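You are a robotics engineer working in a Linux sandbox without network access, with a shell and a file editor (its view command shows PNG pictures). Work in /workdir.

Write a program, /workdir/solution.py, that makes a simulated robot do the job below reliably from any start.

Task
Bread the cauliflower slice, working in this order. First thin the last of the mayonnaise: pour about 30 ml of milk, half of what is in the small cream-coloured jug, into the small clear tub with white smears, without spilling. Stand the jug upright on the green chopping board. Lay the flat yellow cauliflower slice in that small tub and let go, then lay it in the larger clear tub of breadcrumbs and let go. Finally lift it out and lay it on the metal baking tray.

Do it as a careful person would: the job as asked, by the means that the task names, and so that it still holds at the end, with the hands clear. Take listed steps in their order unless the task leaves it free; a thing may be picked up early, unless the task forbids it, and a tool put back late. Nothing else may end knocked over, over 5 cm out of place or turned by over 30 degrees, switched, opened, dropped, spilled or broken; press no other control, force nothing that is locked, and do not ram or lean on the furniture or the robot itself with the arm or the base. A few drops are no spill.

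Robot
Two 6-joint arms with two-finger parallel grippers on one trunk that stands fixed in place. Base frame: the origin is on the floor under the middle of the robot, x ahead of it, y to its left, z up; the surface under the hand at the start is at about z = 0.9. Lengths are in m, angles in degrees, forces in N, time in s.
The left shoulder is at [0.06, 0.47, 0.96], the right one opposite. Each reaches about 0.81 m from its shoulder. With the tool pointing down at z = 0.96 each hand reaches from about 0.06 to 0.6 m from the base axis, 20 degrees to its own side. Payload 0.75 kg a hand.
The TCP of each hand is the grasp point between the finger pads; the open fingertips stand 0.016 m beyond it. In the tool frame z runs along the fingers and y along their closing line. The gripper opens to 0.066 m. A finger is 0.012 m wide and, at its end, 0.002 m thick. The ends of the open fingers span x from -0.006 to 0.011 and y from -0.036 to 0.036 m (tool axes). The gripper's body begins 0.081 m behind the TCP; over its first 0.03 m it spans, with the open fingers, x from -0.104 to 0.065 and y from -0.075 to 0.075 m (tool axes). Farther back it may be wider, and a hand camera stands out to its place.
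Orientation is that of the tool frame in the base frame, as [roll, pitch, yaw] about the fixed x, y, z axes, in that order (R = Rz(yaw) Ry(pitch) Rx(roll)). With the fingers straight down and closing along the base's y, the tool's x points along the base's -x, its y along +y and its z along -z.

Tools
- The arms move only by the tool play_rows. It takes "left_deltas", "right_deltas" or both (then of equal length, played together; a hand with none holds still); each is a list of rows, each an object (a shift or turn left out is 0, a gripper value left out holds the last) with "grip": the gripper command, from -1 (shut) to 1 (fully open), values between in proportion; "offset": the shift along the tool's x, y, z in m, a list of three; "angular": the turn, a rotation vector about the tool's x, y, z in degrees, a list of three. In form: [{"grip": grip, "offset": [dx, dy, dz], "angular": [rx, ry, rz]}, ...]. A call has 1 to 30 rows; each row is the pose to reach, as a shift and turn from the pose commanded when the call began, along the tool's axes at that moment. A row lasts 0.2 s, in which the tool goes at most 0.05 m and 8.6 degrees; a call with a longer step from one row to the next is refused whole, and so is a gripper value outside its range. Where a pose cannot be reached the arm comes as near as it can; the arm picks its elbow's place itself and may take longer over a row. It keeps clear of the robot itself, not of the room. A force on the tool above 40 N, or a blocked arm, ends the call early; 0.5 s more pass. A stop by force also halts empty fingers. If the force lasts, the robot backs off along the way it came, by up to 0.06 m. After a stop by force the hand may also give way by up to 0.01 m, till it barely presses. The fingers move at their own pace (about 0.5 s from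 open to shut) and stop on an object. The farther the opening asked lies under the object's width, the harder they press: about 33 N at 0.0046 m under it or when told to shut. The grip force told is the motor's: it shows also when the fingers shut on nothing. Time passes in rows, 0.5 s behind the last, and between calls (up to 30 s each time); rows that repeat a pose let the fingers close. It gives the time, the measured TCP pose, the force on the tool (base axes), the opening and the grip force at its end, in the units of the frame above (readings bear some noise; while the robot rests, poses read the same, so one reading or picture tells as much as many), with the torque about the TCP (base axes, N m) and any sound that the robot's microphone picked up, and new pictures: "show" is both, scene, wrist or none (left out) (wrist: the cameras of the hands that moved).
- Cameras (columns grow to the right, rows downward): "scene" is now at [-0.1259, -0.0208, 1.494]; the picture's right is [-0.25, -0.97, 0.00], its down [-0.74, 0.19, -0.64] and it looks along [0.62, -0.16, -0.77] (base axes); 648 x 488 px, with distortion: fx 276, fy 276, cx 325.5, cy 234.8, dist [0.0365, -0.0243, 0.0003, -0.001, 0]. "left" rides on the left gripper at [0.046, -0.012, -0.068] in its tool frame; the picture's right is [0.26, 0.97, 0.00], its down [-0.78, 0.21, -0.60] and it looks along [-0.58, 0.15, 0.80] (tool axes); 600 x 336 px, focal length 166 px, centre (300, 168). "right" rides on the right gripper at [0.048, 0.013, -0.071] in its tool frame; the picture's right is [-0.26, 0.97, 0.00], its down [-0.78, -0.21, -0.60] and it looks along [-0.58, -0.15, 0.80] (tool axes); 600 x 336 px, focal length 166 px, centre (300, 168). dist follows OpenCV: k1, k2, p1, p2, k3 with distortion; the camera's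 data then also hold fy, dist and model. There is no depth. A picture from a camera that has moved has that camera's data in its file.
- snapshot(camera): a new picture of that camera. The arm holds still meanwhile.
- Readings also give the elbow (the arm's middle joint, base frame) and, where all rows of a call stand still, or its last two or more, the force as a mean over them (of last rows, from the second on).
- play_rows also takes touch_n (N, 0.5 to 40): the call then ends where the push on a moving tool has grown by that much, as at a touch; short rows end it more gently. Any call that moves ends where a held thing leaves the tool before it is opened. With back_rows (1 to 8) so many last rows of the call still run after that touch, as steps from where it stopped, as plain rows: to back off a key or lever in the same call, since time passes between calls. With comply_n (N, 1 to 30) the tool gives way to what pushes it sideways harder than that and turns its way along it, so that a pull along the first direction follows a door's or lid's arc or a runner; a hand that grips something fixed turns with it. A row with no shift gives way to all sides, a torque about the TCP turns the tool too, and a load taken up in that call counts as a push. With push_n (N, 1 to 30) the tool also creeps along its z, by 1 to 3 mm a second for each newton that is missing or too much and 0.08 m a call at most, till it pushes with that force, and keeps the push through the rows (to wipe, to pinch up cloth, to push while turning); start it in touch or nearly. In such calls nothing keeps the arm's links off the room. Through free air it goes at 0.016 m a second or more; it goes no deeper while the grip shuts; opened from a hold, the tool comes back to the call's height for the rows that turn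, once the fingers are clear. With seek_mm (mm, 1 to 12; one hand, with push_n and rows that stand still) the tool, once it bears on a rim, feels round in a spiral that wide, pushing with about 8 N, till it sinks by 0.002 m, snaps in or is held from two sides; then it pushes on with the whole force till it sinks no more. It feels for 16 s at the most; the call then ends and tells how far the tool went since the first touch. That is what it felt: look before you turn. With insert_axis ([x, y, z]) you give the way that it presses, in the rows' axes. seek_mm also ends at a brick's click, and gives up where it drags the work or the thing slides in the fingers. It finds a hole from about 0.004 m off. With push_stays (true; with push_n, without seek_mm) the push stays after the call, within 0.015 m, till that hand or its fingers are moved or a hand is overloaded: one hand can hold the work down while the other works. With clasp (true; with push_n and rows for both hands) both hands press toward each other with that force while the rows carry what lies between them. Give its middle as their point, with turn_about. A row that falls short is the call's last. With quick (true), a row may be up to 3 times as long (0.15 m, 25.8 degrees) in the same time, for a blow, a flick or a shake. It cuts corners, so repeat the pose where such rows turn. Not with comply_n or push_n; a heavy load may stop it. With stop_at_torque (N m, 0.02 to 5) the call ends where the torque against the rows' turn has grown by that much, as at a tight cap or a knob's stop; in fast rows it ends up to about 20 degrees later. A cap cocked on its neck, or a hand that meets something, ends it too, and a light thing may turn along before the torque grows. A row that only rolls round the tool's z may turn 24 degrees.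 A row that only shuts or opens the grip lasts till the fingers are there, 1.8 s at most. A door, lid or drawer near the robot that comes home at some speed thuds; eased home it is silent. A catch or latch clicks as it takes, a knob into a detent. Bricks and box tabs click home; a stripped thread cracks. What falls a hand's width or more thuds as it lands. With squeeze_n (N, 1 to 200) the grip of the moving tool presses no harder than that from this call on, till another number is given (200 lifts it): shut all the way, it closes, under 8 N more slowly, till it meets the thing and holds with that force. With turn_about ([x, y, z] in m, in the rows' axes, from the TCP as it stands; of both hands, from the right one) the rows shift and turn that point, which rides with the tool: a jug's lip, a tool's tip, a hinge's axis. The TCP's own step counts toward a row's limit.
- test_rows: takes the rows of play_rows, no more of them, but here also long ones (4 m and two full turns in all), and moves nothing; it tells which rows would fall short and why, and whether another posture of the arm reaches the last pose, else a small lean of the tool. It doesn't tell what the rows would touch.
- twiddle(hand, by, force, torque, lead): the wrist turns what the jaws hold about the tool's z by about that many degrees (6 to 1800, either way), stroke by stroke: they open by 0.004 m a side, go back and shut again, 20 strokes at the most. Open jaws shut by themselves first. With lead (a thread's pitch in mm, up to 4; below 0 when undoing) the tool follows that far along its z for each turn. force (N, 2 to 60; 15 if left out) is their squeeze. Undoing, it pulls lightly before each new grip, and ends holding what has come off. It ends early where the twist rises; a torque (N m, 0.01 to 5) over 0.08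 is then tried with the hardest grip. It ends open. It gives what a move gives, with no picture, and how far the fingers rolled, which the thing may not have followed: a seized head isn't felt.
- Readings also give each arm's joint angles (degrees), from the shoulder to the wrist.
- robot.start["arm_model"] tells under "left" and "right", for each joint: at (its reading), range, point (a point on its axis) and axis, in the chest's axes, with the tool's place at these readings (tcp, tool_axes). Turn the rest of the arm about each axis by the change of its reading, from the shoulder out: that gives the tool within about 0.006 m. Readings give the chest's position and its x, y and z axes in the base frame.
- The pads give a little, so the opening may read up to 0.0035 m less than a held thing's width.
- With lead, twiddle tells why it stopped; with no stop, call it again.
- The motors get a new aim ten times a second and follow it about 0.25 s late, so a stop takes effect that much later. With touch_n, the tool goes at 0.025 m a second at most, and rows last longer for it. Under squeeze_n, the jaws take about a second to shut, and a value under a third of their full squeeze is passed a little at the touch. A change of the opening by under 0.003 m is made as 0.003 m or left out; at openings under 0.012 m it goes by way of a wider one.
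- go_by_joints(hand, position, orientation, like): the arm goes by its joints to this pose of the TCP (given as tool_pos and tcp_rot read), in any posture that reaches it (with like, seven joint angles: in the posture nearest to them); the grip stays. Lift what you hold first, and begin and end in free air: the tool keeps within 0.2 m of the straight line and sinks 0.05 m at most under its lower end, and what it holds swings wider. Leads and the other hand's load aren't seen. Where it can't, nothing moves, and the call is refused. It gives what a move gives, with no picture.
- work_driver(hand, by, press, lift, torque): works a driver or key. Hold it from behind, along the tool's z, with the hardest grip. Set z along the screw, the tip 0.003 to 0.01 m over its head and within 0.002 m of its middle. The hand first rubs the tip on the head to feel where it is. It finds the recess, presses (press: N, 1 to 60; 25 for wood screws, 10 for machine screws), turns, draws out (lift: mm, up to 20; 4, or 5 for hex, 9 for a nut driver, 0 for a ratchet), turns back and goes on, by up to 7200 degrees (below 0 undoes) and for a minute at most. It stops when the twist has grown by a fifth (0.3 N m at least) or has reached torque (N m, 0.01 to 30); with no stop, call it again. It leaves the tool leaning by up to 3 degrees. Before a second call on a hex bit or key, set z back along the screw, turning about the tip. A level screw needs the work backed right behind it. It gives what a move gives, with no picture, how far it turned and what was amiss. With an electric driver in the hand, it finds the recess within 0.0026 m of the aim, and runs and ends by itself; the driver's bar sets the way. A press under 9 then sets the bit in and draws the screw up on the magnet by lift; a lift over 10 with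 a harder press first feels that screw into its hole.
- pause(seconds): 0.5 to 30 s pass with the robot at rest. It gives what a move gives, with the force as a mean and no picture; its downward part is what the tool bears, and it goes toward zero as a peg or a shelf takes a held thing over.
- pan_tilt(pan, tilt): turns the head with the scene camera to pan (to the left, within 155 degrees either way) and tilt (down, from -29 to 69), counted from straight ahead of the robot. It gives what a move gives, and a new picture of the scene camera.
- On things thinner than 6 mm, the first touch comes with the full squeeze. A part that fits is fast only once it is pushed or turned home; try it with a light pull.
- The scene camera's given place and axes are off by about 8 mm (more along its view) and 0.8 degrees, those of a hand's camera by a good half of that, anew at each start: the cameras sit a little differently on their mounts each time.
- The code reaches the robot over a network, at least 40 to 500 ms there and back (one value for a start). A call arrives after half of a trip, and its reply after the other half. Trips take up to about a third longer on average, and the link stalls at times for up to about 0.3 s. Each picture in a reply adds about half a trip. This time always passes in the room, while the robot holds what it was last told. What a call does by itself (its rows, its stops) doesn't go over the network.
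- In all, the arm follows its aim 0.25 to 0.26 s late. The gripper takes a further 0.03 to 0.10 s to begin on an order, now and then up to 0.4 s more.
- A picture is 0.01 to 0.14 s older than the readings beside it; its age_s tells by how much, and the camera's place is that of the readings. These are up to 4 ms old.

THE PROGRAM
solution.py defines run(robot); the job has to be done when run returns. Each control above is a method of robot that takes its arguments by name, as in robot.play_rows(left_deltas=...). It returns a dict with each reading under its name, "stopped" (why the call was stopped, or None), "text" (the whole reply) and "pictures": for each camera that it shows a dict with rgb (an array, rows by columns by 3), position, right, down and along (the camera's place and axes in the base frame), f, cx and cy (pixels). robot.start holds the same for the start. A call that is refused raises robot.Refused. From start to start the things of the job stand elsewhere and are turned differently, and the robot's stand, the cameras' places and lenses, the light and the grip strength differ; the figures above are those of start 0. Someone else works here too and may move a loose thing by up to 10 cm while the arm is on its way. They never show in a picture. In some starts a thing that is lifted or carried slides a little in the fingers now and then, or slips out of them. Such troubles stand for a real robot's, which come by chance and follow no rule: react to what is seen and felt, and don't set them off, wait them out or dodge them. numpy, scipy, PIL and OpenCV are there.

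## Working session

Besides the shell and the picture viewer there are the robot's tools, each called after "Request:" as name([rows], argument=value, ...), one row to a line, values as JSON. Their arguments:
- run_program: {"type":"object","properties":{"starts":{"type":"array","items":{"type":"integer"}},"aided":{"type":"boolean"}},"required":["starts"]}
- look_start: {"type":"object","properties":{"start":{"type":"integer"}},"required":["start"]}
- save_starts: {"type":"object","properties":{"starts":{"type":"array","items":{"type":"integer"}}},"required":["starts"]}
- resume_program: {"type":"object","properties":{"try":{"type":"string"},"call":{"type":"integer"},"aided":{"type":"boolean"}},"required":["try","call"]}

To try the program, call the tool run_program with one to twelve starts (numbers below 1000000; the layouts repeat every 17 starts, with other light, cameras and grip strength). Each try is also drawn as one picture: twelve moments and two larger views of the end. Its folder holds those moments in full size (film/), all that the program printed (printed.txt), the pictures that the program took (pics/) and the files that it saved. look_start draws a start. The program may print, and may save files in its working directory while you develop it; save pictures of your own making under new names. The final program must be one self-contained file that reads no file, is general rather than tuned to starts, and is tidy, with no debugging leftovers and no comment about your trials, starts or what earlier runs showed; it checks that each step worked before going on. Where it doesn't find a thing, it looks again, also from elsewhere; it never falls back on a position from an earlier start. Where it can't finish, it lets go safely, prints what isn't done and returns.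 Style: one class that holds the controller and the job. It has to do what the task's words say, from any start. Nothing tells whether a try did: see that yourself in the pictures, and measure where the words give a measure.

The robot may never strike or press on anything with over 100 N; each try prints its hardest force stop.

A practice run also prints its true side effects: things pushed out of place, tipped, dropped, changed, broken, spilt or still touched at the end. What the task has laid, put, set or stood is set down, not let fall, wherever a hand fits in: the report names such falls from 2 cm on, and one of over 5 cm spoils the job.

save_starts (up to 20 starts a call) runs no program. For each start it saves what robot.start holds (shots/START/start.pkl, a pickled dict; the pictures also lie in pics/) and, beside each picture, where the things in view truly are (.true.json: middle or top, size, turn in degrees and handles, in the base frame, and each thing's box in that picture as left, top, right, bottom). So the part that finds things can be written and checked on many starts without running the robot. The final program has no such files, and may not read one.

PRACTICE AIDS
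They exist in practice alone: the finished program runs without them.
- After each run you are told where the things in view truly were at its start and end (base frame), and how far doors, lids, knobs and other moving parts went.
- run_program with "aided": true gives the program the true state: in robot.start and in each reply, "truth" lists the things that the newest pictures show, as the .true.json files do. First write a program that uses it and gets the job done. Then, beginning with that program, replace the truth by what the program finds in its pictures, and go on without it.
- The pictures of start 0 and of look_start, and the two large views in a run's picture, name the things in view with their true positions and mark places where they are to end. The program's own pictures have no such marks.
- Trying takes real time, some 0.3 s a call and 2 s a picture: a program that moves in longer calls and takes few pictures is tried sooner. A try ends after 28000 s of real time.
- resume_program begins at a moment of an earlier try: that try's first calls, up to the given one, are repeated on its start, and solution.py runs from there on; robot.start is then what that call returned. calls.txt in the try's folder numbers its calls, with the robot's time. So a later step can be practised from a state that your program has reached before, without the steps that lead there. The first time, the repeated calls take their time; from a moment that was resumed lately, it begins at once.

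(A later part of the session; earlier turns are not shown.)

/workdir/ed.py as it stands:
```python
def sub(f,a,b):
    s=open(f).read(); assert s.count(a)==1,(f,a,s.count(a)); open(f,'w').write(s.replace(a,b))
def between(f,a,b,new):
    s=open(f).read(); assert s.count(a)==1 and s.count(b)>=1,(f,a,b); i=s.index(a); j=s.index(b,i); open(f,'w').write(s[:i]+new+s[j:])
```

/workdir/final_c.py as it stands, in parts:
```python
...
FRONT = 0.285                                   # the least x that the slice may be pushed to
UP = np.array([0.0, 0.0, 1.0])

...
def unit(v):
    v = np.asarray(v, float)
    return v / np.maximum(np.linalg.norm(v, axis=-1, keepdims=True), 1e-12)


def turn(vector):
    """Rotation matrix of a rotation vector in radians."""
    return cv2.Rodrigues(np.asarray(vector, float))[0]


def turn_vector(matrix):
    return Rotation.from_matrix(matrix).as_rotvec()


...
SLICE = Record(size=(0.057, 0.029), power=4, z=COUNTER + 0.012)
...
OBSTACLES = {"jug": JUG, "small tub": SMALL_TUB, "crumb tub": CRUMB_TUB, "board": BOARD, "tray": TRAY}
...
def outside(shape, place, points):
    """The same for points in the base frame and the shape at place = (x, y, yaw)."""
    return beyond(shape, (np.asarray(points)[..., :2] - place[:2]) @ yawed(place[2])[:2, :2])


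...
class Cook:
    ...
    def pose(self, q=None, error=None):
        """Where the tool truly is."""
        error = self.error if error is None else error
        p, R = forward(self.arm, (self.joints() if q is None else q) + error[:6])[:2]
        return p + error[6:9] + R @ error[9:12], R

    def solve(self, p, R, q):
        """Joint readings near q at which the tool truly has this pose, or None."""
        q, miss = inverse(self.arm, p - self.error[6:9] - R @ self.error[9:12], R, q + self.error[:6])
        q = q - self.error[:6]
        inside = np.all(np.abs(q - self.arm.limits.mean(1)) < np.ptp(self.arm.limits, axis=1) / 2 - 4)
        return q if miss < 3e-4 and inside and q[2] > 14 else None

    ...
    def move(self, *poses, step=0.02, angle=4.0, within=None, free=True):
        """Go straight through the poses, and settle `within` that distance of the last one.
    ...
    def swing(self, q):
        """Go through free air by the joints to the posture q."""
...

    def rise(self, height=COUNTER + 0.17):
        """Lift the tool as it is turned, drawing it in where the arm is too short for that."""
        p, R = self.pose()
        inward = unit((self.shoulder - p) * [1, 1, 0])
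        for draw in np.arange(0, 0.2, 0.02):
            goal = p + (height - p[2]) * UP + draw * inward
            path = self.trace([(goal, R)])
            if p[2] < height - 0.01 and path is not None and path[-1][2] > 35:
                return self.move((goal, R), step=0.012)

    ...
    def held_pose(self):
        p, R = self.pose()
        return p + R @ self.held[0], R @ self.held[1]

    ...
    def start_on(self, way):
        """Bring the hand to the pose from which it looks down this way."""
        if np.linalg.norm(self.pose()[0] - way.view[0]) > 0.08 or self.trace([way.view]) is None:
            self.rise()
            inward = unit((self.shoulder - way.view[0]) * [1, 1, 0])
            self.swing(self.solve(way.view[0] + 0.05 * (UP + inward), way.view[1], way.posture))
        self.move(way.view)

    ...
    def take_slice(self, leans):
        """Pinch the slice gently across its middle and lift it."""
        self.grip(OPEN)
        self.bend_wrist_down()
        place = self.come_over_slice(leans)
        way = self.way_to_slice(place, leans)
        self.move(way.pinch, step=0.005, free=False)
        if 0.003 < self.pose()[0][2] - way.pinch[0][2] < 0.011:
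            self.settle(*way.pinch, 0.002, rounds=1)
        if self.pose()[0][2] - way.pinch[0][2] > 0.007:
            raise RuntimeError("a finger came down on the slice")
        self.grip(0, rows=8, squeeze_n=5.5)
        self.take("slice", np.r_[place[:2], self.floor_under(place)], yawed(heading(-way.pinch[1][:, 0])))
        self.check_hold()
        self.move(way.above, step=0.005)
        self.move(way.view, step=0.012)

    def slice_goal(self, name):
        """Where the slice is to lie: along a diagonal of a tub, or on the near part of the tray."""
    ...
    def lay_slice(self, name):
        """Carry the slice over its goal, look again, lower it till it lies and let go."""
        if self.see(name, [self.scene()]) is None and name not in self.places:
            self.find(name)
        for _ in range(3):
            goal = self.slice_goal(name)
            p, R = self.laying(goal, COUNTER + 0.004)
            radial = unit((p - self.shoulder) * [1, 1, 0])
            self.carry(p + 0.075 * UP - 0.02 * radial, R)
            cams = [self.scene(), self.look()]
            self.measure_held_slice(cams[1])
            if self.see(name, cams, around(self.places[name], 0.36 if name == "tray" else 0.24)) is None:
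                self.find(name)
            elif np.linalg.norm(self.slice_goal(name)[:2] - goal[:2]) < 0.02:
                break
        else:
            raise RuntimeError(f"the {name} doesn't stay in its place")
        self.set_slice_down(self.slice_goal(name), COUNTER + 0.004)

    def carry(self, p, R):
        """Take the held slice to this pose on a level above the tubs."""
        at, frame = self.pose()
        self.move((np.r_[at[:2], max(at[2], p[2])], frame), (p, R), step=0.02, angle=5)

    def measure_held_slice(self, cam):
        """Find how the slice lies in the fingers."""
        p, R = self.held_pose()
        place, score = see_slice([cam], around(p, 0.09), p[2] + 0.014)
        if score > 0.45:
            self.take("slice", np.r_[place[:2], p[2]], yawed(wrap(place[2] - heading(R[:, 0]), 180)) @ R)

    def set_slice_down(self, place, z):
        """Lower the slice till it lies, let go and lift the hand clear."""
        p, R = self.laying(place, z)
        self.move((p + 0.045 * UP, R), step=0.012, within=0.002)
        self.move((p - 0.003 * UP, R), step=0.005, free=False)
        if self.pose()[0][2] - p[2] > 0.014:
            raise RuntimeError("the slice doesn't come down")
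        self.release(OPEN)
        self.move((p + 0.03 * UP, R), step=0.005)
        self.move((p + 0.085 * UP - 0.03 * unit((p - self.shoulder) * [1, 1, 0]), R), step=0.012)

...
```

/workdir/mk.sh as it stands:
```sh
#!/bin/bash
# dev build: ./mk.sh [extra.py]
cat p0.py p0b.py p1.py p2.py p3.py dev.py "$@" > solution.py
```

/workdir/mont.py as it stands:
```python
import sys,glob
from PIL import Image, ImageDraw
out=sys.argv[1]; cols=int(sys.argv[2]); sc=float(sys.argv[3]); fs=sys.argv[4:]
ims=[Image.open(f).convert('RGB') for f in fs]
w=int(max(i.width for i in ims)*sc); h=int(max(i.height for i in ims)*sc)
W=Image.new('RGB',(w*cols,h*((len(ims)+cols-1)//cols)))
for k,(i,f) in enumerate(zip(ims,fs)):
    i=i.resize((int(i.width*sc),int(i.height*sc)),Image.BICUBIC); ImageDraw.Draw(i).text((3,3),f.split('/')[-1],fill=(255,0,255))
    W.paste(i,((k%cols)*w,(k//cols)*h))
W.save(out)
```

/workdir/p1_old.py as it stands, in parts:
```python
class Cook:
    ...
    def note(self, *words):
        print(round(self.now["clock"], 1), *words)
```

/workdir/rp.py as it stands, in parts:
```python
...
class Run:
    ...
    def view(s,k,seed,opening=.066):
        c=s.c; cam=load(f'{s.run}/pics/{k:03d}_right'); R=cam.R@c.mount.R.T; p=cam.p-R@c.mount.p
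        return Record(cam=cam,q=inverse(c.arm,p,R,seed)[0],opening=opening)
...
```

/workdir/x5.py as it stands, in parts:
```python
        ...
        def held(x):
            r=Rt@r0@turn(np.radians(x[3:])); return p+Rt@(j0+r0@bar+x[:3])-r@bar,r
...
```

```bash
cd /workdir; cat > e4.py <<'E'
from ed import *
sub('p3.py','''        self.move(way.above, step=0.005)
        self.move(way.view, step=0.012)

    def slice_goal''','''        self.move(way.above, step=0.005)

    def slice_goal''')
sub('p3.py','''            radial = unit((p - self.shoulder) * [1, 1, 0])
            self.carry(p + 0.075 * UP - 0.02 * radial, R)
''','''            self.carry(p + 0.04 * UP + 0.02 * self.inward(p), R, OBSTACLES[name].z)
''')
between('p3.py','    def carry(self, p, R):','    def measure_held_slice','''    def carry(self, p, R, rim):
        """Take the held slice to this pose, raised just enough to clear `rim` and the tubs on its way."""
        at, frame = self.pose()
        at, poses = at + 0.012 * self.inward(at), []
        for share in np.linspace(0, 1, 7):
            point, axes = at + share * (p - at), turn(share * turn_vector(R @ frame.T)) @ frame
            middle = point + axes @ self.held[0]
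            lowest = middle[2] - SLICE.size[0] * abs(axes[2] @ self.held[1][:, 0])
            rims = [OBSTACLES[name].z for name in ("small tub", "crumb tub")
                    if name in self.places and outside(OBSTACLES[name], self.places[name], middle) < 0.1]
            poses.append((point + max(max([rim, *rims]) + HEADROOM - lowest, 0) * UP, axes))
        self.move(poses[0], step=0.008)
        self.note("risen", round(self.held_pose()[0][2], 4), round(self.pose()[0][2] - poses[0][0][2], 4))
        self.move(*poses[1:], step=0.02, angle=5)
        self.note("carried", round(self.held_pose()[0][2], 4), round(self.pose()[0][2] - poses[-1][0][2], 4))

''')
sub('p3.py','''        self.move((p + 0.085 * UP - 0.03 * unit((p - self.shoulder) * [1, 1, 0]), R), step=0.012)''','''        self.move((p + 0.085 * UP + 0.03 * self.inward(p), R), step=0.012)''')
sub('p3.py','''            inward = unit((self.shoulder - way.view[0]) * [1, 1, 0])
            self.swing(self.solve(way.view[0] + 0.05 * (UP + inward), way.view[1], way.posture))
''','''            p, R = way.view
            self.swing(self.solve(p + 0.05 * (UP + self.inward(p)), R, way.posture))
''')
sub('p1.py','''        inward = unit((self.shoulder - p) * [1, 1, 0])
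        for draw in np.arange(0, 0.2, 0.02):
            goal = p + (height - p[2]) * UP + draw * inward
''','''        for draw in np.arange(0, 0.2, 0.02):
            goal = p + (height - p[2]) * UP + draw * self.inward(p)
''')
sub('p1.py','''    def rise(self''','''    def inward(self, p):
        """The level direction from a point to the shoulder."""
        return unit((self.shoulder - p) * [1, 1, 0])

    def rise(self''')
sub('p0.py','''UP = np.array([0.0, 0.0, 1.0])''','''HEADROOM = 0.017                                # between the carried slice and a rim
UP = np.array([0.0, 0.0, 1.0])''')
E
python e4.py && ./mk.sh && python -m py_compile solution.py && echo ok
```

```text
ok
```

Request:
run_program(starts=[177,130,161,173,176,174], aided=true)

```text
start 177: the program ran to its end; ended at 435 s after 234 calls; force stops 0; side effects: none; picture: runs/070_start177/film.png
truly, at the start (base frame, m): milk jug middle [0.568, -0.14, 0.95], turned 0.0 degrees; mayonnaise tub middle [0.376, -0.294, 0.92], turned 179.0 degrees; chopping board top [0.441, 0.23, 0.907], turned 162.0 degrees; narrow cauliflower slice middle [0.36, -0.097, 0.908], turned 66.0 degrees; mayo tub top [0.376, -0.294, 0.904], turned 179.0 degrees; crumb tub top [0.381, -0.521, 0.904], turned 9.0 degrees; tray top [0.72, -0.35, 0.904], turned -90.0 degrees; crumb tub middle [0.381, -0.521, 0.926], turned 9.0 degrees; chopping board middle [0.441, 0.23, 0.903], turned 162.0 degrees
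truly, at the end (base frame, m): milk jug middle [0.337, 0.219, 0.957], turned 72.0 degrees; mayonnaise tub middle [0.371, -0.293, 0.92], turned 177.0 degrees; narrow cauliflower slice middle [0.668, -0.458, 0.912], turned 2.0 degrees; mayo tub top [0.371, -0.293, 0.904], turned 177.0 degrees; crumb tub top [0.381, -0.522, 0.904], turned 9.0 degrees; tray top [0.72, -0.35, 0.904], turned -90.0 degrees; crumb tub middle [0.381, -0.522, 0.926], turned 9.0 degrees; kitchen scale tare button middle [0.584, 0.755, 0.919], slid to -0.0 (shut 0.0, open 0.002)
truly, parts that move: kitchen scale tare button slides from 0 (shut) to 2 (open) mm: -0 at the start, -0 to -0 on the way, -0 at the end; top right drawer unit drawer slides from 0 (shut) to 475 (open) mm: 0 at the start, 0 to 0 on the way, 0 at the end; second right drawer unit drawer slides from 0 (shut) to 475 (open) mm: 0 at the start, 0 to 0 on the way, 0 at the end; right base cupboard door turns from 0 (shut) to 108 (open) degrees: 0 at the start, 0 to 0 on the way, 0 at the end; third right drawer unit drawer slides from 0 (shut) to 475 (open) mm: 0 at the start, 0 to 0 on the way, 0 at the end
247.5 ROOM 0.9 0.0863
304.6 MISHAP the slice is not in the fingers
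377.6 MISHAP the slice is not in the fingers

start 130: the program ran to its end; ended at 344 s after 206 calls; force stops 0; side effects: none; picture: runs/070_start130/film.png
truly, at the start (base frame, m): milk jug middle [0.518, -0.04, 0.95], turned 0.0 degrees; mayonnaise tub middle [0.42, -0.17, 0.92], turned -90.0 degrees; chopping board top [0.378, 0.273, 0.907], turned 10.0 degrees; narrow cauliflower slice middle [0.375, -0.038, 0.908], turned -171.0 degrees; mayo tub top [0.42, -0.17, 0.904], turned -90.0 degrees; crumb tub top [0.333, -0.421, 0.904], turned -2.0 degrees; tray top [0.67, -0.25, 0.904], turned -90.0 degrees; crumb tub middle [0.333, -0.421, 0.926], turned -2.0 degrees; chopping board middle [0.378, 0.273, 0.903], turned 10.0 degrees; top right drawer unit drawer middle [0.459, -0.4, 0.781], slid to 0.0 (shut 0.0, open 0.475)
truly, at the end (base frame, m): milk jug middle [0.32, 0.233, 0.957], turned 63.0 degrees; mayonnaise tub middle [0.42, -0.171, 0.92], turned -90.0 degrees; chopping board top [0.378, 0.273, 0.907], turned 10.0 degrees; narrow cauliflower slice middle [0.623, -0.355, 0.912], turned -169.0 degrees; mayo tub top [0.42, -0.171, 0.904], turned -90.0 degrees; crumb tub top [0.336, -0.422, 0.904], turned -2.0 degrees; tray top [0.67, -0.25, 0.904], turned -90.0 degrees; crumb tub middle [0.336, -0.422, 0.926], turned -2.0 degrees; kitchen scale tare button middle [0.534, 0.855, 0.919], slid to -0.0 (shut 0.0, open 0.002); chopping board middle [0.378, 0.273, 0.903], turned 10.0 degrees
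truly, parts that move: top right drawer unit drawer slides from 0 (shut) to 475 (open) mm: 0 at the start, 0 to 0 on the way, 0 at the end; kitchen scale tare button slides from 0 (shut) to 2 (open) mm: -0 at the start, -0 to -0 on the way, -0 at the end; second right drawer unit drawer slides from 0 (shut) to 475 (open) mm: 0 at the start, 0 to 0 on the way, 0 at the end; right base cupboard door turns from 0 (shut) to 108 (open) degrees: 0 at the start, 0 to 0 on the way, 0 at the end
203.7 ROOM 0.9 0.0057
300.4 MISHAP the slice is not in the fingers

start 161: the program ran to its end; ended at 317 s after 203 calls; force stops 0; side effects: none; picture: runs/070_start161/film.png
truly, at the start (base frame, m): milk jug middle [0.568, -0.09, 0.95], turned 0.0 degrees; mayonnaise tub middle [0.496, -0.221, 0.92], turned -180.0 degrees; chopping board top [0.438, 0.248, 0.907], turned -155.0 degrees; narrow cauliflower slice middle [0.33, -0.052, 0.908], turned -93.0 degrees; mayo tub top [0.496, -0.221, 0.904], turned -180.0 degrees; crumb tub top [0.402, -0.524, 0.904], turned -94.0 degrees; tray top [0.72, -0.3, 0.904], turned -90.0 degrees; crumb tub middle [0.402, -0.524, 0.926], turned -94.0 degrees; chopping board middle [0.438, 0.248, 0.903], turned -155.0 degrees
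truly, at the end (base frame, m): milk jug middle [0.377, 0.188, 0.957], turned 66.0 degrees; mayonnaise tub middle [0.496, -0.222, 0.92], turned -179.0 degrees; chopping board top [0.438, 0.248, 0.907], turned -155.0 degrees; narrow cauliflower slice middle [0.678, -0.409, 0.912], turned -174.0 degrees; mayo tub top [0.496, -0.222, 0.904], turned -179.0 degrees; crumb tub top [0.405, -0.522, 0.904], turned -94.0 degrees; tray top [0.72, -0.3, 0.904], turned -90.0 degrees; crumb tub middle [0.405, -0.522, 0.926], turned -94.0 degrees; kitchen scale tare button middle [0.584, 0.805, 0.919], slid to -0.0 (shut 0.0, open 0.002)
truly, parts that move: kitchen scale tare button slides from 0 (shut) to 2 (open) mm: -0 at the start, -0 to -0 on the way, -0 at the end; top right drawer unit drawer slides from 0 (shut) to 475 (open) mm: 0 at the start, 0 to 0 on the way, 0 at the end; second right drawer unit drawer slides from 0 (shut) to 475 (open) mm: 0 at the start, 0 to 0 on the way, 0 at the end; right base cupboard door turns from 0 (shut) to 108 (open) degrees: 0 at the start, 0 to 0 on the way, 0 at the end; third right drawer unit drawer slides from 0 (shut) to 475 (open) mm: 0 at the start, 0 to 0 on the way, 0 at the end
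193.3 ROOM 0.9 0.0974
201.6 ROOM 0.9 0.0449

start 173: the program ran to its end; ended at 431 s after 236 calls; force stops 0; side effects: none; picture: runs/070_start173/film.png
truly, at the start (base frame, m): milk jug middle [0.518, -0.04, 0.95], turned 0.0 degrees; mayonnaise tub middle [0.301, -0.177, 0.92], turned 111.0 degrees; chopping board top [0.348, 0.293, 0.907], turned 178.0 degrees; narrow cauliflower slice middle [0.278, 0.003, 0.908], turned -2.0 degrees; mayo tub top [0.301, -0.177, 0.904], turned 111.0 degrees; crumb tub top [0.354, -0.407, 0.904], turned -88.0 degrees; tray top [0.67, -0.25, 0.904], turned -90.0 degrees; crumb tub middle [0.354, -0.407, 0.926], turned -88.0 degrees; chopping board middle [0.348, 0.293, 0.903], turned 178.0 degrees; top right drawer unit drawer middle [0.459, -0.4, 0.781], slid to 0.0 (shut 0.0, open 0.475)
truly, at the end (base frame, m): milk jug middle [0.279, 0.265, 0.957], turned 67.0 degrees; mayonnaise tub middle [0.298, -0.177, 0.92], turned 110.0 degrees; chopping board top [0.348, 0.293, 0.907], turned 178.0 degrees; narrow cauliflower slice middle [0.565, -0.363, 0.912], turned 12.0 degrees; mayo tub top [0.298, -0.177, 0.904], turned 110.0 degrees; crumb tub top [0.354, -0.406, 0.904], turned -88.0 degrees; tray top [0.63, -0.266, 0.904], turned -97.0 degrees; crumb tub middle [0.354, -0.406, 0.926], turned -88.0 degrees; chopping board middle [0.348, 0.293, 0.903], turned 178.0 degrees
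truly, parts that move: top right drawer unit drawer slides from 0 (shut) to 475 (open) mm: 0 at the start, 0 to 0 on the way, 0 at the end; kitchen scale tare button slides from 0 (shut) to 2 (open) mm: -0 at the start, -0 to -0 on the way, -0 at the end; second right drawer unit drawer slides from 0 (shut) to 475 (open) mm: 0 at the start, 0 to 0 on the way, 0 at the end; right base cupboard door turns from 0 (shut) to 108 (open) degrees: 0 at the start, 0 to 0 on the way, 0 at the end
229.8 ROOM 0.9 0.028
351.1 MISHAP the slice doesn't lie where it should at the tray
358.9 ROOM 0.9 -0.0076
358.9 PUSH [ 0.628 -0.357 14.012] [-0.087 -0.022 -0.   ] -0.007 0.0038
390.9 ROOM 0.9 0.0242

start 176: the program ran to its end; ended at 302 s after 198 calls; force stops 0; side effects: none; picture: runs/070_start176/film.png
truly, at the start (base frame, m): milk jug middle [0.518, -0.19, 0.95], turned 0.0 degrees; mayonnaise tub middle [0.353, -0.295, 0.92], turned 177.0 degrees; chopping board top [0.397, 0.147, 0.907], turned 65.0 degrees; narrow cauliflower slice middle [0.271, -0.118, 0.908], turned -70.0 degrees; mayo tub top [0.353, -0.295, 0.904], turned 177.0 degrees; crumb tub top [0.36, -0.551, 0.904], turned -121.0 degrees; tray top [0.67, -0.4, 0.904], turned -90.0 degrees; crumb tub middle [0.36, -0.551, 0.926], turned -121.0 degrees; baking tray middle [0.67, -0.4, 0.909], turned -90.0 degrees; top right drawer unit drawer middle [0.459, -0.55, 0.781], slid to 0.0 (shut 0.0, open 0.475); kitchen scale tare button middle [0.534, 0.705, 0.919], slid to -0.0 (shut 0.0, open 0.002); chopping board middle [0.397, 0.147, 0.903], turned 65.0 degrees
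truly, at the end (base frame, m): milk jug middle [0.407, 0.084, 0.957], turned 72.0 degrees; mayonnaise tub middle [0.354, -0.298, 0.92], turned 177.0 degrees; chopping board top [0.397, 0.147, 0.907], turned 65.0 degrees; narrow cauliflower slice middle [0.63, -0.459, 0.912], turned -180.0 degrees; mayo tub top [0.354, -0.298, 0.904], turned 177.0 degrees; crumb tub top [0.362, -0.554, 0.904], turned -121.0 degrees; tray top [0.67, -0.4, 0.904], turned -90.0 degrees; crumb tub middle [0.362, -0.554, 0.926], turned -121.0 degrees; kitchen scale tare button middle [0.534, 0.705, 0.919], slid to -0.0 (shut 0.0, open 0.002); top right drawer unit drawer middle [0.459, -0.55, 0.781], slid to 0.0 (shut 0.0, open 0.475); top left drawer unit drawer middle [0.457, 0.7, 0.78], slid to 0.0 (shut 0.0, open 0.475)
truly, parts that move: top right drawer unit drawer slides from 0 (shut) to 475 (open) mm: 0 at the start, 0 to 0 on the way, 0 at the end; kitchen scale tare button slides from 0 (shut) to 2 (open) mm: -0 at the start, -0 to -0 on the way, -0 at the end; top left drawer unit drawer slides from 0 (shut) to 475 (open) mm: 0 at the start, 0 to 0 on the way, 0 at the end; second right drawer unit drawer slides from 0 (shut) to 475 (open) mm: 0 at the start, 0 to 0 on the way, 0 at the end; right base cupboard door turns from 0 (shut) to 108 (open) degrees: 0 at the start, 0 to 0 on the way, 0 at the end
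192.9 ROOM 0.9 0.0761

start 174: the program ran to its end; ended at 264 s after 98 calls; force stops 0; side effects: milk jug tipped; picture: runs/070_start174/film.png
truly, at the start (base frame, m): milk jug middle [0.518, -0.04, 0.95], turned 0.0 degrees; mayonnaise tub middle [0.42, -0.17, 0.92], turned -90.0 degrees; chopping board top [0.401, 0.266, 0.907], turned 33.0 degrees; narrow cauliflower slice middle [0.356, 0.004, 0.908], turned 146.0 degrees; mayo tub top [0.42, -0.17, 0.904], turned -90.0 degrees; crumb tub top [0.343, -0.407, 0.904], turned 80.0 degrees; tray top [0.67, -0.25, 0.904], turned -90.0 degrees; crumb tub middle [0.343, -0.407, 0.926], turned 80.0 degrees; chopping board middle [0.401, 0.266, 0.903], turned 33.0 degrees; top right drawer unit drawer middle [0.459, -0.4, 0.781], slid to 0.0 (shut 0.0, open 0.475); baking tray middle [0.67, -0.25, 0.909], turned -90.0 degrees
truly, at the end (base frame, m): milk jug middle [0.552, -0.047, 0.94], turned 4.0 degrees; mayonnaise tub middle [0.42, -0.17, 0.92], turned -90.0 degrees; chopping board top [0.401, 0.266, 0.907], turned 33.0 degrees; narrow cauliflower slice middle [0.356, 0.004, 0.908], turned 146.0 degrees; mayo tub top [0.42, -0.17, 0.904], turned -90.0 degrees; crumb tub top [0.343, -0.407, 0.904], turned 80.0 degrees; tray top [0.67, -0.25, 0.904], turned -90.0 degrees; crumb tub middle [0.343, -0.407, 0.926], turned 80.0 degrees; chopping board middle [0.401, 0.266, 0.903], turned 33.0 degrees
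truly, parts that move: top right drawer unit drawer slides from 0 (shut) to 475 (open) mm: 0 at the start, 0 to 0 on the way, 0 at the end; kitchen scale tare button slides from 0 (shut) to 2 (open) mm: -0 at the start, -0 to -0 on the way, -0 at the end
58.2 MISHAP the jug is not in the fingers
85.4 MISHAP the jug is not where it was
111.3 MISHAP the jug is not where it was
144.2 MISHAP the jug is not where it was
174.7 MISHAP the jug is not where it was
211.2 MISHAP the jug is not where it was
251.3 MISHAP the jug is not where it was
Not done, as the jug is not where it was: pour the milk into the small tub; stand the jug on the board; lay the slice in the small tub; lay the slice in the breadcrumbs; lay the slice on the tray
```

```bash
cd /workdir
grep -v "  it" runs/070_start173/log.txt | awk '/STEP 5/{f=1} f' | cut -c1-170 | head -60; echo; grep -h "see tray" runs/070_start173/log.txt | head -3; echo ======; grep -v "  it" runs/070_start174/log.txt | cut -c1-200 | sed -n 8,48p; echo; grep -h "risen\|carried" runs/070_*/log.txt | awk '{printf "%s %s %s; ", $2,$3,$4}'
```

```text
310.0 ==== STEP 5
   calls 175
313.6 see slice [ 0.353 -0.405 48.278] 0.67
316.5 calib 7 58 4 [-0.4 -0.2 -0.   0.7  0.3 -3.1] [ 0.8 -0.4 -0.5 -0.6 -0.4  2.4  0.8  3.9 -0.3] [-2.2  9.2 -2.1] 0.46
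316.5 calib 7 65 4 [-0.4 -0.2 -0.   0.7  0.3 -3.1] [ 0.8 -0.4 -0.5 -0.6 -0.4  2.4  0.8  3.9 -0.3] [-2.2  9.2 -2.1] 0.45
316.5 see slice [ 0.354 -0.405 47.93 ] 0.8
316.5 ROOM 0.904 -0.0463
321.3 settled 0 [-2.7 -2.3 -0.2]
321.3 see slice [ 0.356 -0.404 47.915] 0.72
321.3 above [ 1.7 -0.9] -0.0
324.2 pinch [-1.8  0.3 -0.4] [  4. -13. 134.  18.  47. -53.]
      TRUE narrow cauliflower slice [0.351, -0.404, 0.912] 44.0 0 [0.904, 0.921]
327.6 grip 0.0577 3.7
      TRUE narrow cauliflower slice [0.352, -0.405, 0.944] 44.0 0 [0.935, 0.952]
329.9 see tray [ 0.666 -0.256 91.222] 0.77
329.9 laying 0 [12. 32. 63. -1. 65.  3.]
      TRUE narrow cauliflower slice [0.341, -0.409, 0.975] 45.0 1 [0.966, 0.984]
332.7 risen 0.9669 -0.0011
      TRUE narrow cauliflower slice [0.608, -0.358, 0.952] 8.0 1 [0.943, 0.96]
337.4 carried 0.9443 0.0003
337.4 held slice [1.5 2.7] -5.2 0.63
337.4 see tray [ 0.667 -0.257 89.532] 0.7
337.4 laying 0 [11. 32. 64.  2. 64. -4.]
      TRUE narrow cauliflower slice [0.622, -0.357, 0.956] 13.0 1 [0.947, 0.965]
341.6 settled 0 [-0.2  0.1 -0.4]
      TRUE narrow cauliflower slice [0.621, -0.358, 0.913] 13.0 1 [0.904, 0.921]
344.5 lay [-0.2 -1.1  0.8] [11. 33. 70.  2. 57. -4.]
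345.6 eased 0.9221 [3.3, 0.4, -2.2]
      TRUE narrow cauliflower slice [0.621, -0.358, 0.912] 13.0 0 [0.904, 0.92]
347.0 opened 0.9223 0.0655
351.1 see slice [ 0.624 -0.359 12.684] 0.81
351.1 see tray [ 0.723 -0.19   3.043] 0.68
351.1 MISHAP the slice doesn't lie where it should at the tray
356.3 see slice [ 0.63  -0.36  11.401] 0.71
358.9 calib 8 53 4 [-0.3 -0.  -0.1  0.6  0.2 -2.9] [ 0.9 -0.6  0.4 -0.1 -0.3  1.5  0.8  3.7 -0.3] [-3.2 12.1 -2.6] 0.44
358.9 calib 8 54 4 [-0.3 -0.  -0.1  0.6  0.2 -2.9] [ 0.9 -0.6  0.3 -0.1 -0.3  1.5  0.8  3.7 -0.3] [-3.1 12.2 -2.6] 0.44
358.9 see slice [ 0.628 -0.357 14.012] 0.76
358.9 ROOM 0.9 -0.0076
358.9 PUSH [ 0.628 -0.357 14.012] [-0.087 -0.022 -0.   ] -0.007 0.0038
373.7 settled 2 [ 0.9 -1.2  0.1]
      TRUE narrow cauliflower slice [0.542, -0.393, 0.913] 31.0 1 [0.904, 0.922]
      TRUE baking tray [0.63, -0.266, 0.909] -97.0 0 [0.9, 0.918]
      TRUE narrow cauliflower slice [0.543, -0.392, 0.912] 31.0 0 [0.904, 0.92]
390.9 see slice [ 0.548 -0.391 33.155] 0.66
390.9 ROOM 0.9 0.0242
394.9 settled 1 [ 0.1 -0.6 -0.6]
394.9 see slice [ 0.551 -0.389 32.561] 0.64
394.9 above [ 3.6 -0.5] -0.6
397.6 short [-2.2 -1.2  3.1]
398.6 settled 0 [-1.9 -1.1  3. ]
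398.6 pinch [-1.9 -1.1  3. ] [  6.  19.  94.  11.  50. -31.]
403.5 grip 0.0585 4.3
      TRUE narrow cauliflower slice [0.544, -0.391, 0.936] 32.0 0 [0.928, 0.945]
405.6 see tray [ 0.636 -0.271 84.677] 0.8
405.6 laying 0 [12. 22. 78. -1. 59.  3.]
      TRUE narrow cauliflower slice [0.533, -0.392, 0.98] 32.0 0 [0.971, 0.988]
408.5 risen 0.9677 -0.0005
      TRUE narrow cauliflower slice [0.561, -0.37, 0.954] 10.0 0 [0.946, 0.962]
410.8 carried 0.9424 -0.0016
410.8 held slice [3.  0.1] -2.2 0.62

5.5 see tray [ 0.694 -0.257 90.767] 0.77
329.9 see tray [ 0.666 -0.256 91.222] 0.77
337.4 see tray [ 0.667 -0.257 89.532] 0.7
======
      TRUE baking tray [0.67, -0.25, 0.909] -90.0 0 [0.9, 0.918]
4.9 see tray [ 0.675 -0.242 90.652] 0.77
8.4 calib 1 76 1 [ 1.1  0.5 -0.7 -4.   0.1 -1.9] [ 0.4  0.6  0.2 -0.3  0.2 -0.2 -3.3 -7.8 -4.5] [5.1 4.2 0.6] 0.37
8.4 calib 1 61 1 [ 1.2  0.5 -0.7 -4.1  0.  -1.9] [ 0.4  0.5  0.2 -0.2  0.2 -0.2 -3.3 -7.8 -4.5] [4.8 3.8 0.5] 0.4
13.7 calib 2 69 2 [ 1.3  0.2 -0.2 -5.1 -0.3 -1.8] [ 0.5  0.5  0.  -0.2  0.2  0.  -4.1 -7.3 -4.3] [4.4 6.5 0.6] 0.37
13.7 calib 2 73 2 [ 1.3  0.2 -0.2 -5.1 -0.3 -1.8] [ 0.5  0.5  0.  -0.2  0.2  0.  -4.1 -7.3 -4.3] [4.4 6.4 0.6] 0.37
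21.6 calib 3 72 3 [ 1.1  0.2 -0.4 -5.2 -0.3 -2. ] [ 0.6  0.5  0.   0.3  0.1  0.1 -4.  -7.2 -4.4] [4.8 7.7 0.8] 0.34
21.6 calib 3 80 3 [ 1.   0.2 -0.4 -5.3 -0.3 -2. ] [ 0.7  0.5  0.1  0.5  0.1  0.1 -3.9 -7.2 -4.4] [5.  8.3 0. ] 0.34
21.6 ==== STEP 1
   calls 9
29.2 see jug [  0.51   -0.046 182.713] 0.86
32.1 calib 4 72 4 [ 1.1  0.  -0.  -5.2 -0.5 -1.9] [ 0.6  0.6  0.2  0.4 -0.   0.1 -3.9 -7.3 -4.4] [5.5 8.4 0.8] 0.31
32.1 calib 4 78 4 [ 1.1  0.  -0.  -5.2 -0.4 -1.9] [ 0.6  0.6  0.2  0.4 -0.1  0.1 -3.9 -7.3 -4.4] [5.6 8.4 1. ] 0.31
32.1 see jug [ 0.506 -0.046 -0.267] 0.81
43.2 jug [ 0.5044 -0.0466 -0.0877  0.0019] 0.79
44.9 jug [ 0.5048 -0.0465 -0.6817  0.0011] 0.79
47.4 settled 1 [0.7 0.8 1. ]
47.4 jug [ 0.505  -0.0464 -0.1366  0.0001] 0.73
51.1 settled 1 [0.3 0.8 0.6]
51.1 at [-0.8  0.7  0.3] [ 52.  26.  90. -80.  30. 101.]
53.9 grip 0.0593 7.6
      TRUE milk jug [0.552, -0.047, 0.94] 4.0 47 [0.86, 1.02]
57.3 STOP stopped in row 9 (right hand): the held thing left the tool; the commanded pose is now the measured one [-2.6, -3.8, -1.5] 0.0339 [ 52.  21.  84. -62.  33.  81.]
58.2 MISHAP the jug is not in the fingers
60.5 see jug [ 0.537 -0.052  8.885] 0.66
63.6 see jug [ 0.552 -0.057 -7.385] 0.7
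67.3 calib 5 75 4 [ 1.1  0.3 -0.5 -5.2 -0.2 -2. ] [ 0.6  0.6  0.4  0.3  0.1  0.7 -3.9 -7.3 -4.4] [5.4 8.  1.1] 0.29
67.3 calib 5 41 4 [ 1.1  0.2 -0.4 -5.2 -0.2 -2. ] [ 0.6  0.6  0.3  0.3  0.   0.5 -3.9 -7.3 -4.4] [5.4 8.  1.1] 0.3
67.3 see jug [  0.725   0.042 -29.307] 0.55
76.8 calib 6 44 4 [ 1.1  0.1 -0.1 -5.2 -0.4 -1.9] [ 0.6  0.6  0.1  0.5 -0.2 -0.1 -4.  -7.3 -4.4] [5.6 8.2 1. ] 0.29
76.8 calib 6 42 4 [ 1.1  0.1 -0.1 -5.2 -0.4 -1.9] [ 0.6  0.6  0.1  0.5 -0.2 -0.1 -4.  -7.3 -4.4] [5.6 8.2 1. ] 0.29
76.8 see jug [ 0.549 -0.057 -5.402] 0.54
85.4 calib 7 64 4 [ 1.2  0.   0.  -5.3 -0.4 -1.9] [ 0.6  0.6 -0.4  0.7 -0.3 -0.5 -4.  -7.3 -4.4] [6.1 8.5 1.2] 0.28
85.4 calib 7 69 4 [ 1.2 -0.   0.  -5.3 -0.4 -1.9] [ 0.6  0.6 -0.4  0.6 -0.3 -0.5 -4.  -7.3 -4.4] [6.1 8.3 1.1] 0.27
85.4 see jug [   0.552   -0.058 -161.465] 0.5
85.4 MISHAP the jug is not where it was
92.8 see jug [  0.549  -0.057 193.67 ] 0.73
95.8 calib 8 75 4 [ 1.1  0.1 -0.2 -5.3 -0.3 -1.9] [ 0.6  0.6 -0.7  0.7 -0.3 -0.4 -4.  -7.4 -4.4] [6.3 8.2 1.3] 0.26
95.8 calib 8 78 4 [ 1.1  0.1 -0.2 -5.2 -0.3 -1.9] [ 0.6  0.6 -0.7  0.7 -0.3 -0.4 -4.  -7.4 -4.4] [6.3 8.2 1.3] 0.26
95.8 see jug [ 0.551 -0.057 61.206] 0.58
104.4 calib 9 44 4 [ 1.2  0.1 -0.1 -5.3 -0.3 -1.9] [ 0.6  0.6 -0.7  0.7 -0.4 -0.4 -4.  -7.4 -4.4] [6.3 8.2 1.3] 0.26

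risen 0.9538 -0.0017; carried 0.9535 -0.0015; risen 0.9679 -0.0007; carried 0.9689 0.0009; risen 0.9668 -0.0013; risen 0.9327 -0.0019; carried 0.944 -0.0; risen 0.9544 -0.0009; carried 0.9518 -0.0032; risen 0.967 -0.0014; carried 0.9689 0.0009; risen 0.9681 0.0; carried 0.9441 0.0001; risen 0.9499 -0.0054; carried 0.955 0.0; risen 0.9686 0.0002; carried 0.966 -0.002; risen 0.9669 -0.0011; carried 0.9443 0.0003; risen 0.9677 -0.0005; carried 0.9424 -0.0016; risen 0.9551 -0.0001; carried 0.9553 0.0003; risen 0.9676 -0.0006; carried 0.9674 -0.0006; risen 0.9681 0.0001; carried 0.9438 -0.0002; risen 0.9571 0.0017; carried 0.9553 0.0003; risen 0.9689 0.0001; carried 0.9679 -0.0001; risen 0.9679 -0.0007; carried 0.9412 -0.0028; 
```

View /workdir/runs/070_start174/film.png

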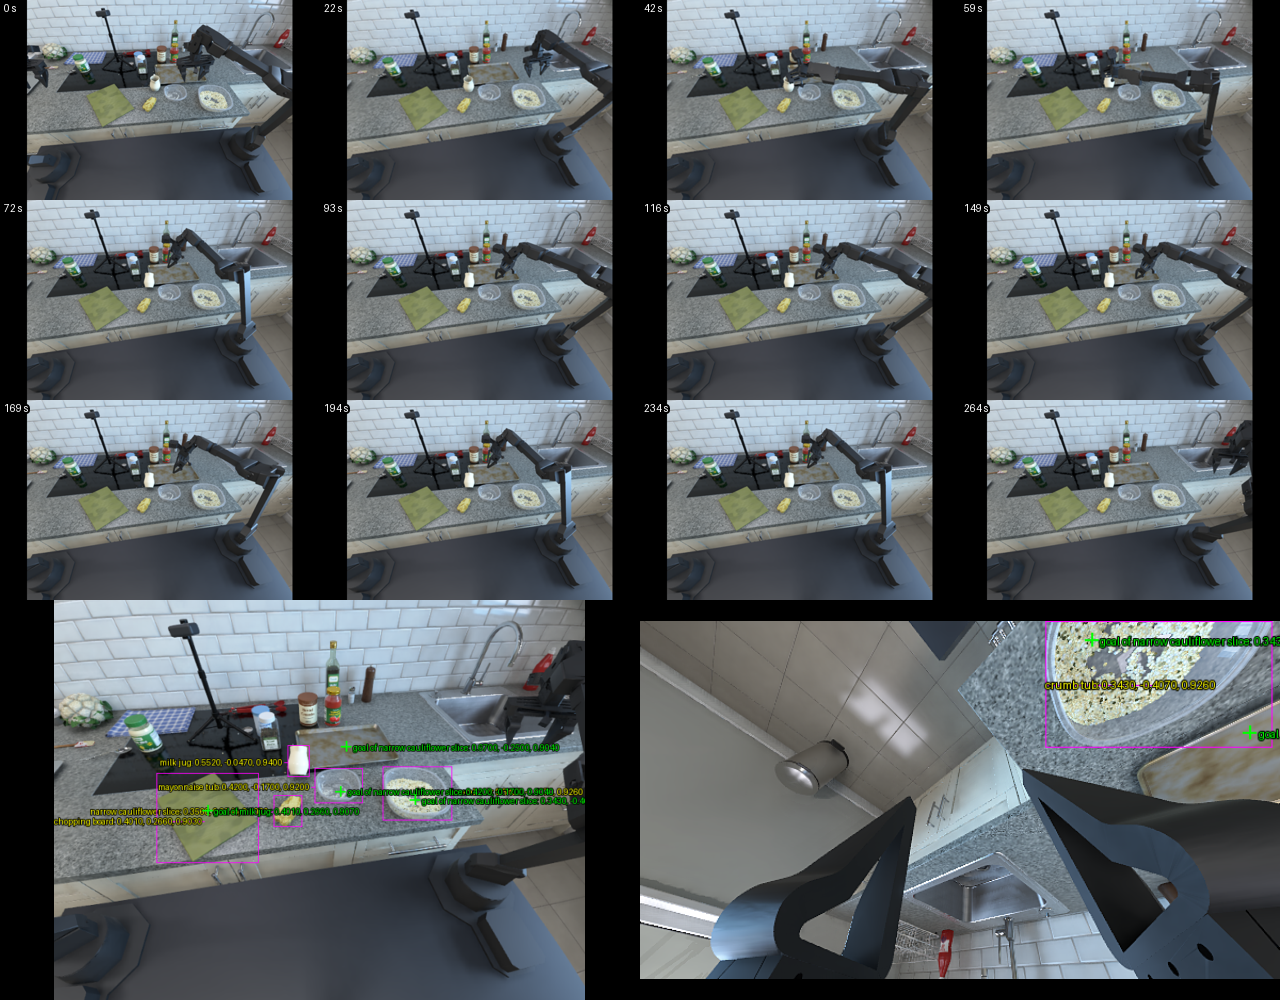

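```bash
cd /workdir; sed -n 60,170p p0b.py; ls runs/070_start173/pics | grep png | tail -24 | tr '\n' ' '; cat ld.py; cat t33.py | head -40
```

```text
        return np.r_[plan.grid[i, j, :2] + np.clip(shift, -1, 1) * plan.step, yaw], scores[i, j]

    yaw = max(np.arange(0, 180, pitch), key=lambda yaw: best(yaw)[1])
    for span in (0.6 * pitch, 0.25 * pitch):
        yaw += span * np.clip(summit([best(yaw + k * span)[1] for k in (-1, 0, 1)]), -1, 1)
    return best(yaw)


def ramp(values, low, high):
    return np.clip((values - low) / (high - low), 0, 1)


def around(place, radius):
    return np.array([place[:2] - radius, place[:2] + radius])


def see_board(cams, area):
    """The board: a green rectangle."""
    plan = tones(cams[0], area, BOARD.z, 0.004)
    green = ramp(plan.yellow, 0.1, 0.2) * ramp(plan.red, 0.09, 0.05)
    green = np.where(plan.seen & (plan.light > 0.55), green, 0.4)
    return search(plan, 10, (green, BOARD, [(-0.06, 0, 1), (0, 0.02, -0.8)]))


def see_tray(cams, area):
    """The tray: grey like the counter, but with brown stains."""
    plan = tones(cams[0], area, TRAY.z, 0.004)
    plain = (plan.light > 0.5) & (plan.light < 1.15) & plan.seen
    brown = np.where(plain, blur(plan.yellow + plan.red, 0.8), 1)
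    stains = ramp(brown - minimum_filter(blur(brown, 1.2), 15), 0.07, 0.11) * (brown < 0.45)
    return search(plan, 10, (grey_closing(stains, 11), TRAY, [(-0.12, 0, 1), (0, 0.03, -0.5)]))


def see_slice(cams, area, z=SLICE.z):
    """The slice: yellow with a golden tinge."""
    plan = tones(cams[0], area, z, 0.001 if np.ptp(area, axis=0).max() < 0.25 else 0.003)
    near = int(0.015 / plan.step)
    golden = ramp(maximum_filter(blur(plan.red, near / 5), 2 * near), 0.03, 0.07)
    golden *= ramp(maximum_filter(plan.light, near), 0.8, 1.1) * ramp(plan.red - 0.6 * plan.yellow, 0.08, 0)
    fits = []
    for least in (0.13, 0.23):
        yellow = np.where(plan.seen, ramp(plan.yellow, least, least + 0.14) * golden, 0.4)
        fits.append(search(plan, 12, (yellow, SLICE, [(-0.02, 0, 1), (0, 0.012, -1)])))
    return max(fits, key=lambda fit: fit[1])


def rim_layer(cams, area, shape):
    """A clear tub shows by its rim: a pale, bluish ridge."""
    ridges, views = 0, 0
    for cam in cams:
        plan = tones(cam, area, shape.z, 0.002)
        glint = np.log(plan.light) - 2 * plan.yellow
        clear = minimum_filter(plan.seen & (plan.light > 0.5) & (plan.yellow < 0.2), 7)
        ridges = ridges + np.clip((glint - blur(glint, 4)) / 0.06, -1, 1) * clear
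        views = views + clear
    bands = [(-0.008, -0.002, 0.6), (0.001, 0.007, -0.3), (-0.017, -0.011, -0.3)]
    return plan, (ridges / np.maximum(views, 1), shape, bands)


def see_small_tub(cams, area):
    """The small tub: a rim, and under it the pool of milk once there is one."""
    plan = tones(cams[0], area, POOL.z, 0.002)
    plain = plan.seen & (plan.light > 0.6) & (plan.yellow < 0.15)
    white = np.where(plain, ramp(grey_opening(plan.light, 5), 1.5, 1.8), 0.3)
    return search(plan, 12, rim_layer(cams, area, SMALL_TUB)[1],
                  (white, POOL, [(-0.03, -0.001, 0.5), (0.002, 0.012, -0.5)]))


def see_crumb_tub(cams, area):
    """The large tub: a bright, grainy, yellowish heap with a rim over it."""
    plan = tones(cams[0], area, CRUMBS.z, 0.003)
    bright = grey_closing(plan.light, 5)
    grainy = ramp(bright, 1.2, 1.45) * ramp(maximum_filter(bright - plan.light, 7), 0.04, 0.12) * plan.seen
    grainy *= ramp(grey_closing(plan.yellow, 5), -0.02, 0.05)
    fits = []
    for _ in range(3):
        heap, score = search(plan, 30, (grainy, CRUMBS, [(-0.05, 0, 1), (0.005, 0.025, -1)]))
        grainy = grainy * (outside(CRUMBS, heap, plan.grid) > 0)
        close, layer = rim_layer(cams, around(heap, 0.15), CRUMB_TUB)
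        place, rim = search(close, 12, layer)
        fits.append((place, rim + max(score, 0) / 2 * (np.linalg.norm(place[:2] - heap[:2]) < 0.03)))
        if fits[-1][1] > 0.75:
            break
    return max(fits, key=lambda fit: fit[1])


def see_jug(cams, area):
    """Try the jug's outline on the brightest plain patches."""
    plan = tones(cams[0], area, BELLY.z, 0.003)
    cream = ramp(grey_opening(plan.light, 7), 1.25, 1.55) * (plan.yellow < 0.25) * plan.seen
    fits = []
    for _ in range(3):
        patch = search(plan, 30, (cream, BELLY, [(-0.03, 0, 1), (0.004, 0.02, -0.6)]))[0]
        cream = cream * (outside(BELLY, patch, plan.grid) > 0.02)
        fits += [fit_jug(cams, standing, np.r_[patch[:2], yaw], np.array([0.015, 0.015, 35]))
                 for yaw in (0, 90, 180, -90)]
        if max(fit[1] for fit in fits) > 0.65:
            break
    return max(fits, key=lambda fit: fit[1])


def tub_floor(cam, tub):
    """Lightness of the spots on the small tub's floor."""
    plan = tones(cam, around(tub, 0.05), COUNTER + 0.004, 0.002)
    return plan.light[np.linalg.norm(plan.grid[..., :2] - tub[:2], axis=-1) < 0.045]


# Each thing's finder, and the least score at which it is believed.
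FINDERS = {"jug": (see_jug, 0.68), "small tub": (see_small_tub, 0.5), "crumb tub": (see_crumb_tub, 0.6),
           "board": (see_board, 0.55), "tray": (see_tray, 0.55), "slice": (see_slice, 0.55)}
172_right.png 176_right.png 181_scene.png 184_scene.png 185_right.png 194_scene.png 195_right.png 197_scene.png 199_right.png 201_right.png 205_scene.png 208_scene.png 209_right.png 216_scene.png 217_right.png 220_scene.png 222_right.png 235_right.png 238_right.png 244_scene.png 247_scene.png 248_right.png 255_scene.png 256_right.png import json,numpy as np
from PIL import Image
exec(open('/workdir/p0.py').read()+open('/workdir/p0b.py').read()); exec(open('/workdir/x0.py').read())
from lay import layout
def load(path):
    d=json.load(open(path+'.json')); 
    d=d.get('camera',d)
    d['rgb']=np.array(Image.open(path+'.png').convert('RGB'))
    c=camera(d); c.free=np.ones(c.rgb.shape[:2],np.float32); return c
import pickle
exec(open('/workdir/p1.py').read()+open('/workdir/p2.py').read()+open('/workdir/p3.py').read()); Cook.note=lambda s,*w:None
def offline(n=0):
    return Cook(Record(start=pickle.load(open(f'/workdir/shots/{n}/start.pkl','rb'))))
from t32 import *
from multiprocessing import Pool
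cv2.setNumThreads(1)
def job(run):
    c=state(run,2); T=truth0(run); fs=scenes(run,c); out=[]
    for f in [fs[0]]+fs[-8:]:
        cam=scam(f,c); place,score=see_crumb_tub([cam],WORK); d=np.linalg.norm(place[:2]-T['crumb tub'][:2])
        out.append('%.2f'%score+('' if d<0.02 else '!(%s %.0f)'%(f[-9:-6],d*1000)))
    return run[5:]+' '+' '.join(out)
with Pool(4) as p:
    for l in p.imap(job,RUNS): print(l,flush=True)
```

```bash
cd /workdir; cat t32.py | head -40; d=runs/070_start173/pics; python mont.py v/a.png 2 1 $d/208_scene.png $d/216_scene.png $d/220_scene.png $d/255_scene.png; grep -h "see tray" runs/0[345]*/log.txt runs/070*/log.txt | awk '{y=$(NF-1); gsub(/\]/,"",y); if (y=="") y=$(NF-2); print y}' | python -c "
import sys,numpy as np
v=[]
for l in sys.stdin:
    try: v.append(float(l))
    except: pass
v=np.array(v); d=np.abs((v-90+90)%180-90); print(len(v),(d>10).sum(),(d>45).sum())"
```

```text
from ld import *
import glob,re,os
np.set_printoptions(suppress=True,linewidth=200,precision=3)
def state(run,k):
    c=Cook.__new__(Cook); vars(c).update(pickle.load(open(f'{run}/state{k}.pkl','rb'))); return c
def scenes(run,c):
    out=[]
    for f in sorted(glob.glob(run+'/pics/*_scene.png'))[1:]:
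        out.append(f[:-4])
    return out
def scam(f,c):
    cam=nudged(load(f),c.scene_error); cam.grey=c.map.grey; return cam
RUNS=[r for r in sorted(glob.glob('runs/0*_start*')) if r[5:8] in ('019','021','029','039') and os.path.exists(r+'/state2.pkl')]
def truth0(run):
    d={}
    for l in open(run+'/log.txt'):
        m=re.match(r'\s+TRUE (.*?) \[(.*?)\] (\S+)',l)
        if m and m.group(1) not in d: d[m.group(1)]=np.r_[eval(m.group(2))[:2],float(m.group(3))]
    return d
if __name__=='__main__':
    for run in RUNS:
        c=state(run,2); T=truth0(run); fs=scenes(run,c)
        cam=scam(fs[-1],c); plan=tones(cam,WORK,CRUMBS.z,0.003)
        y=blur(plan.yellow,2)
        ins=lambda p,r: np.linalg.norm(plan.grid[...,:2]-p[:2],axis=-1)<r
        h=ins(T['crumb tub'],0.07); m=ins(T['mayonnaise tub'],0.04); cab=ins(np.array([0.4,T['baking tray'][1]-0.42 if 'baking tray' in T else -0.75]),0.06)&plan.seen
        print(run[5:],'crumb y',np.percentile(y[h],[15,50,85]),'L',np.percentile(plan.light[h],[15,50,85]),'milk y',np.median(y[m]).round(3),'cab',np.percentile(y[cab],[50,90]) if cab.any() else '')
221 1 1
```

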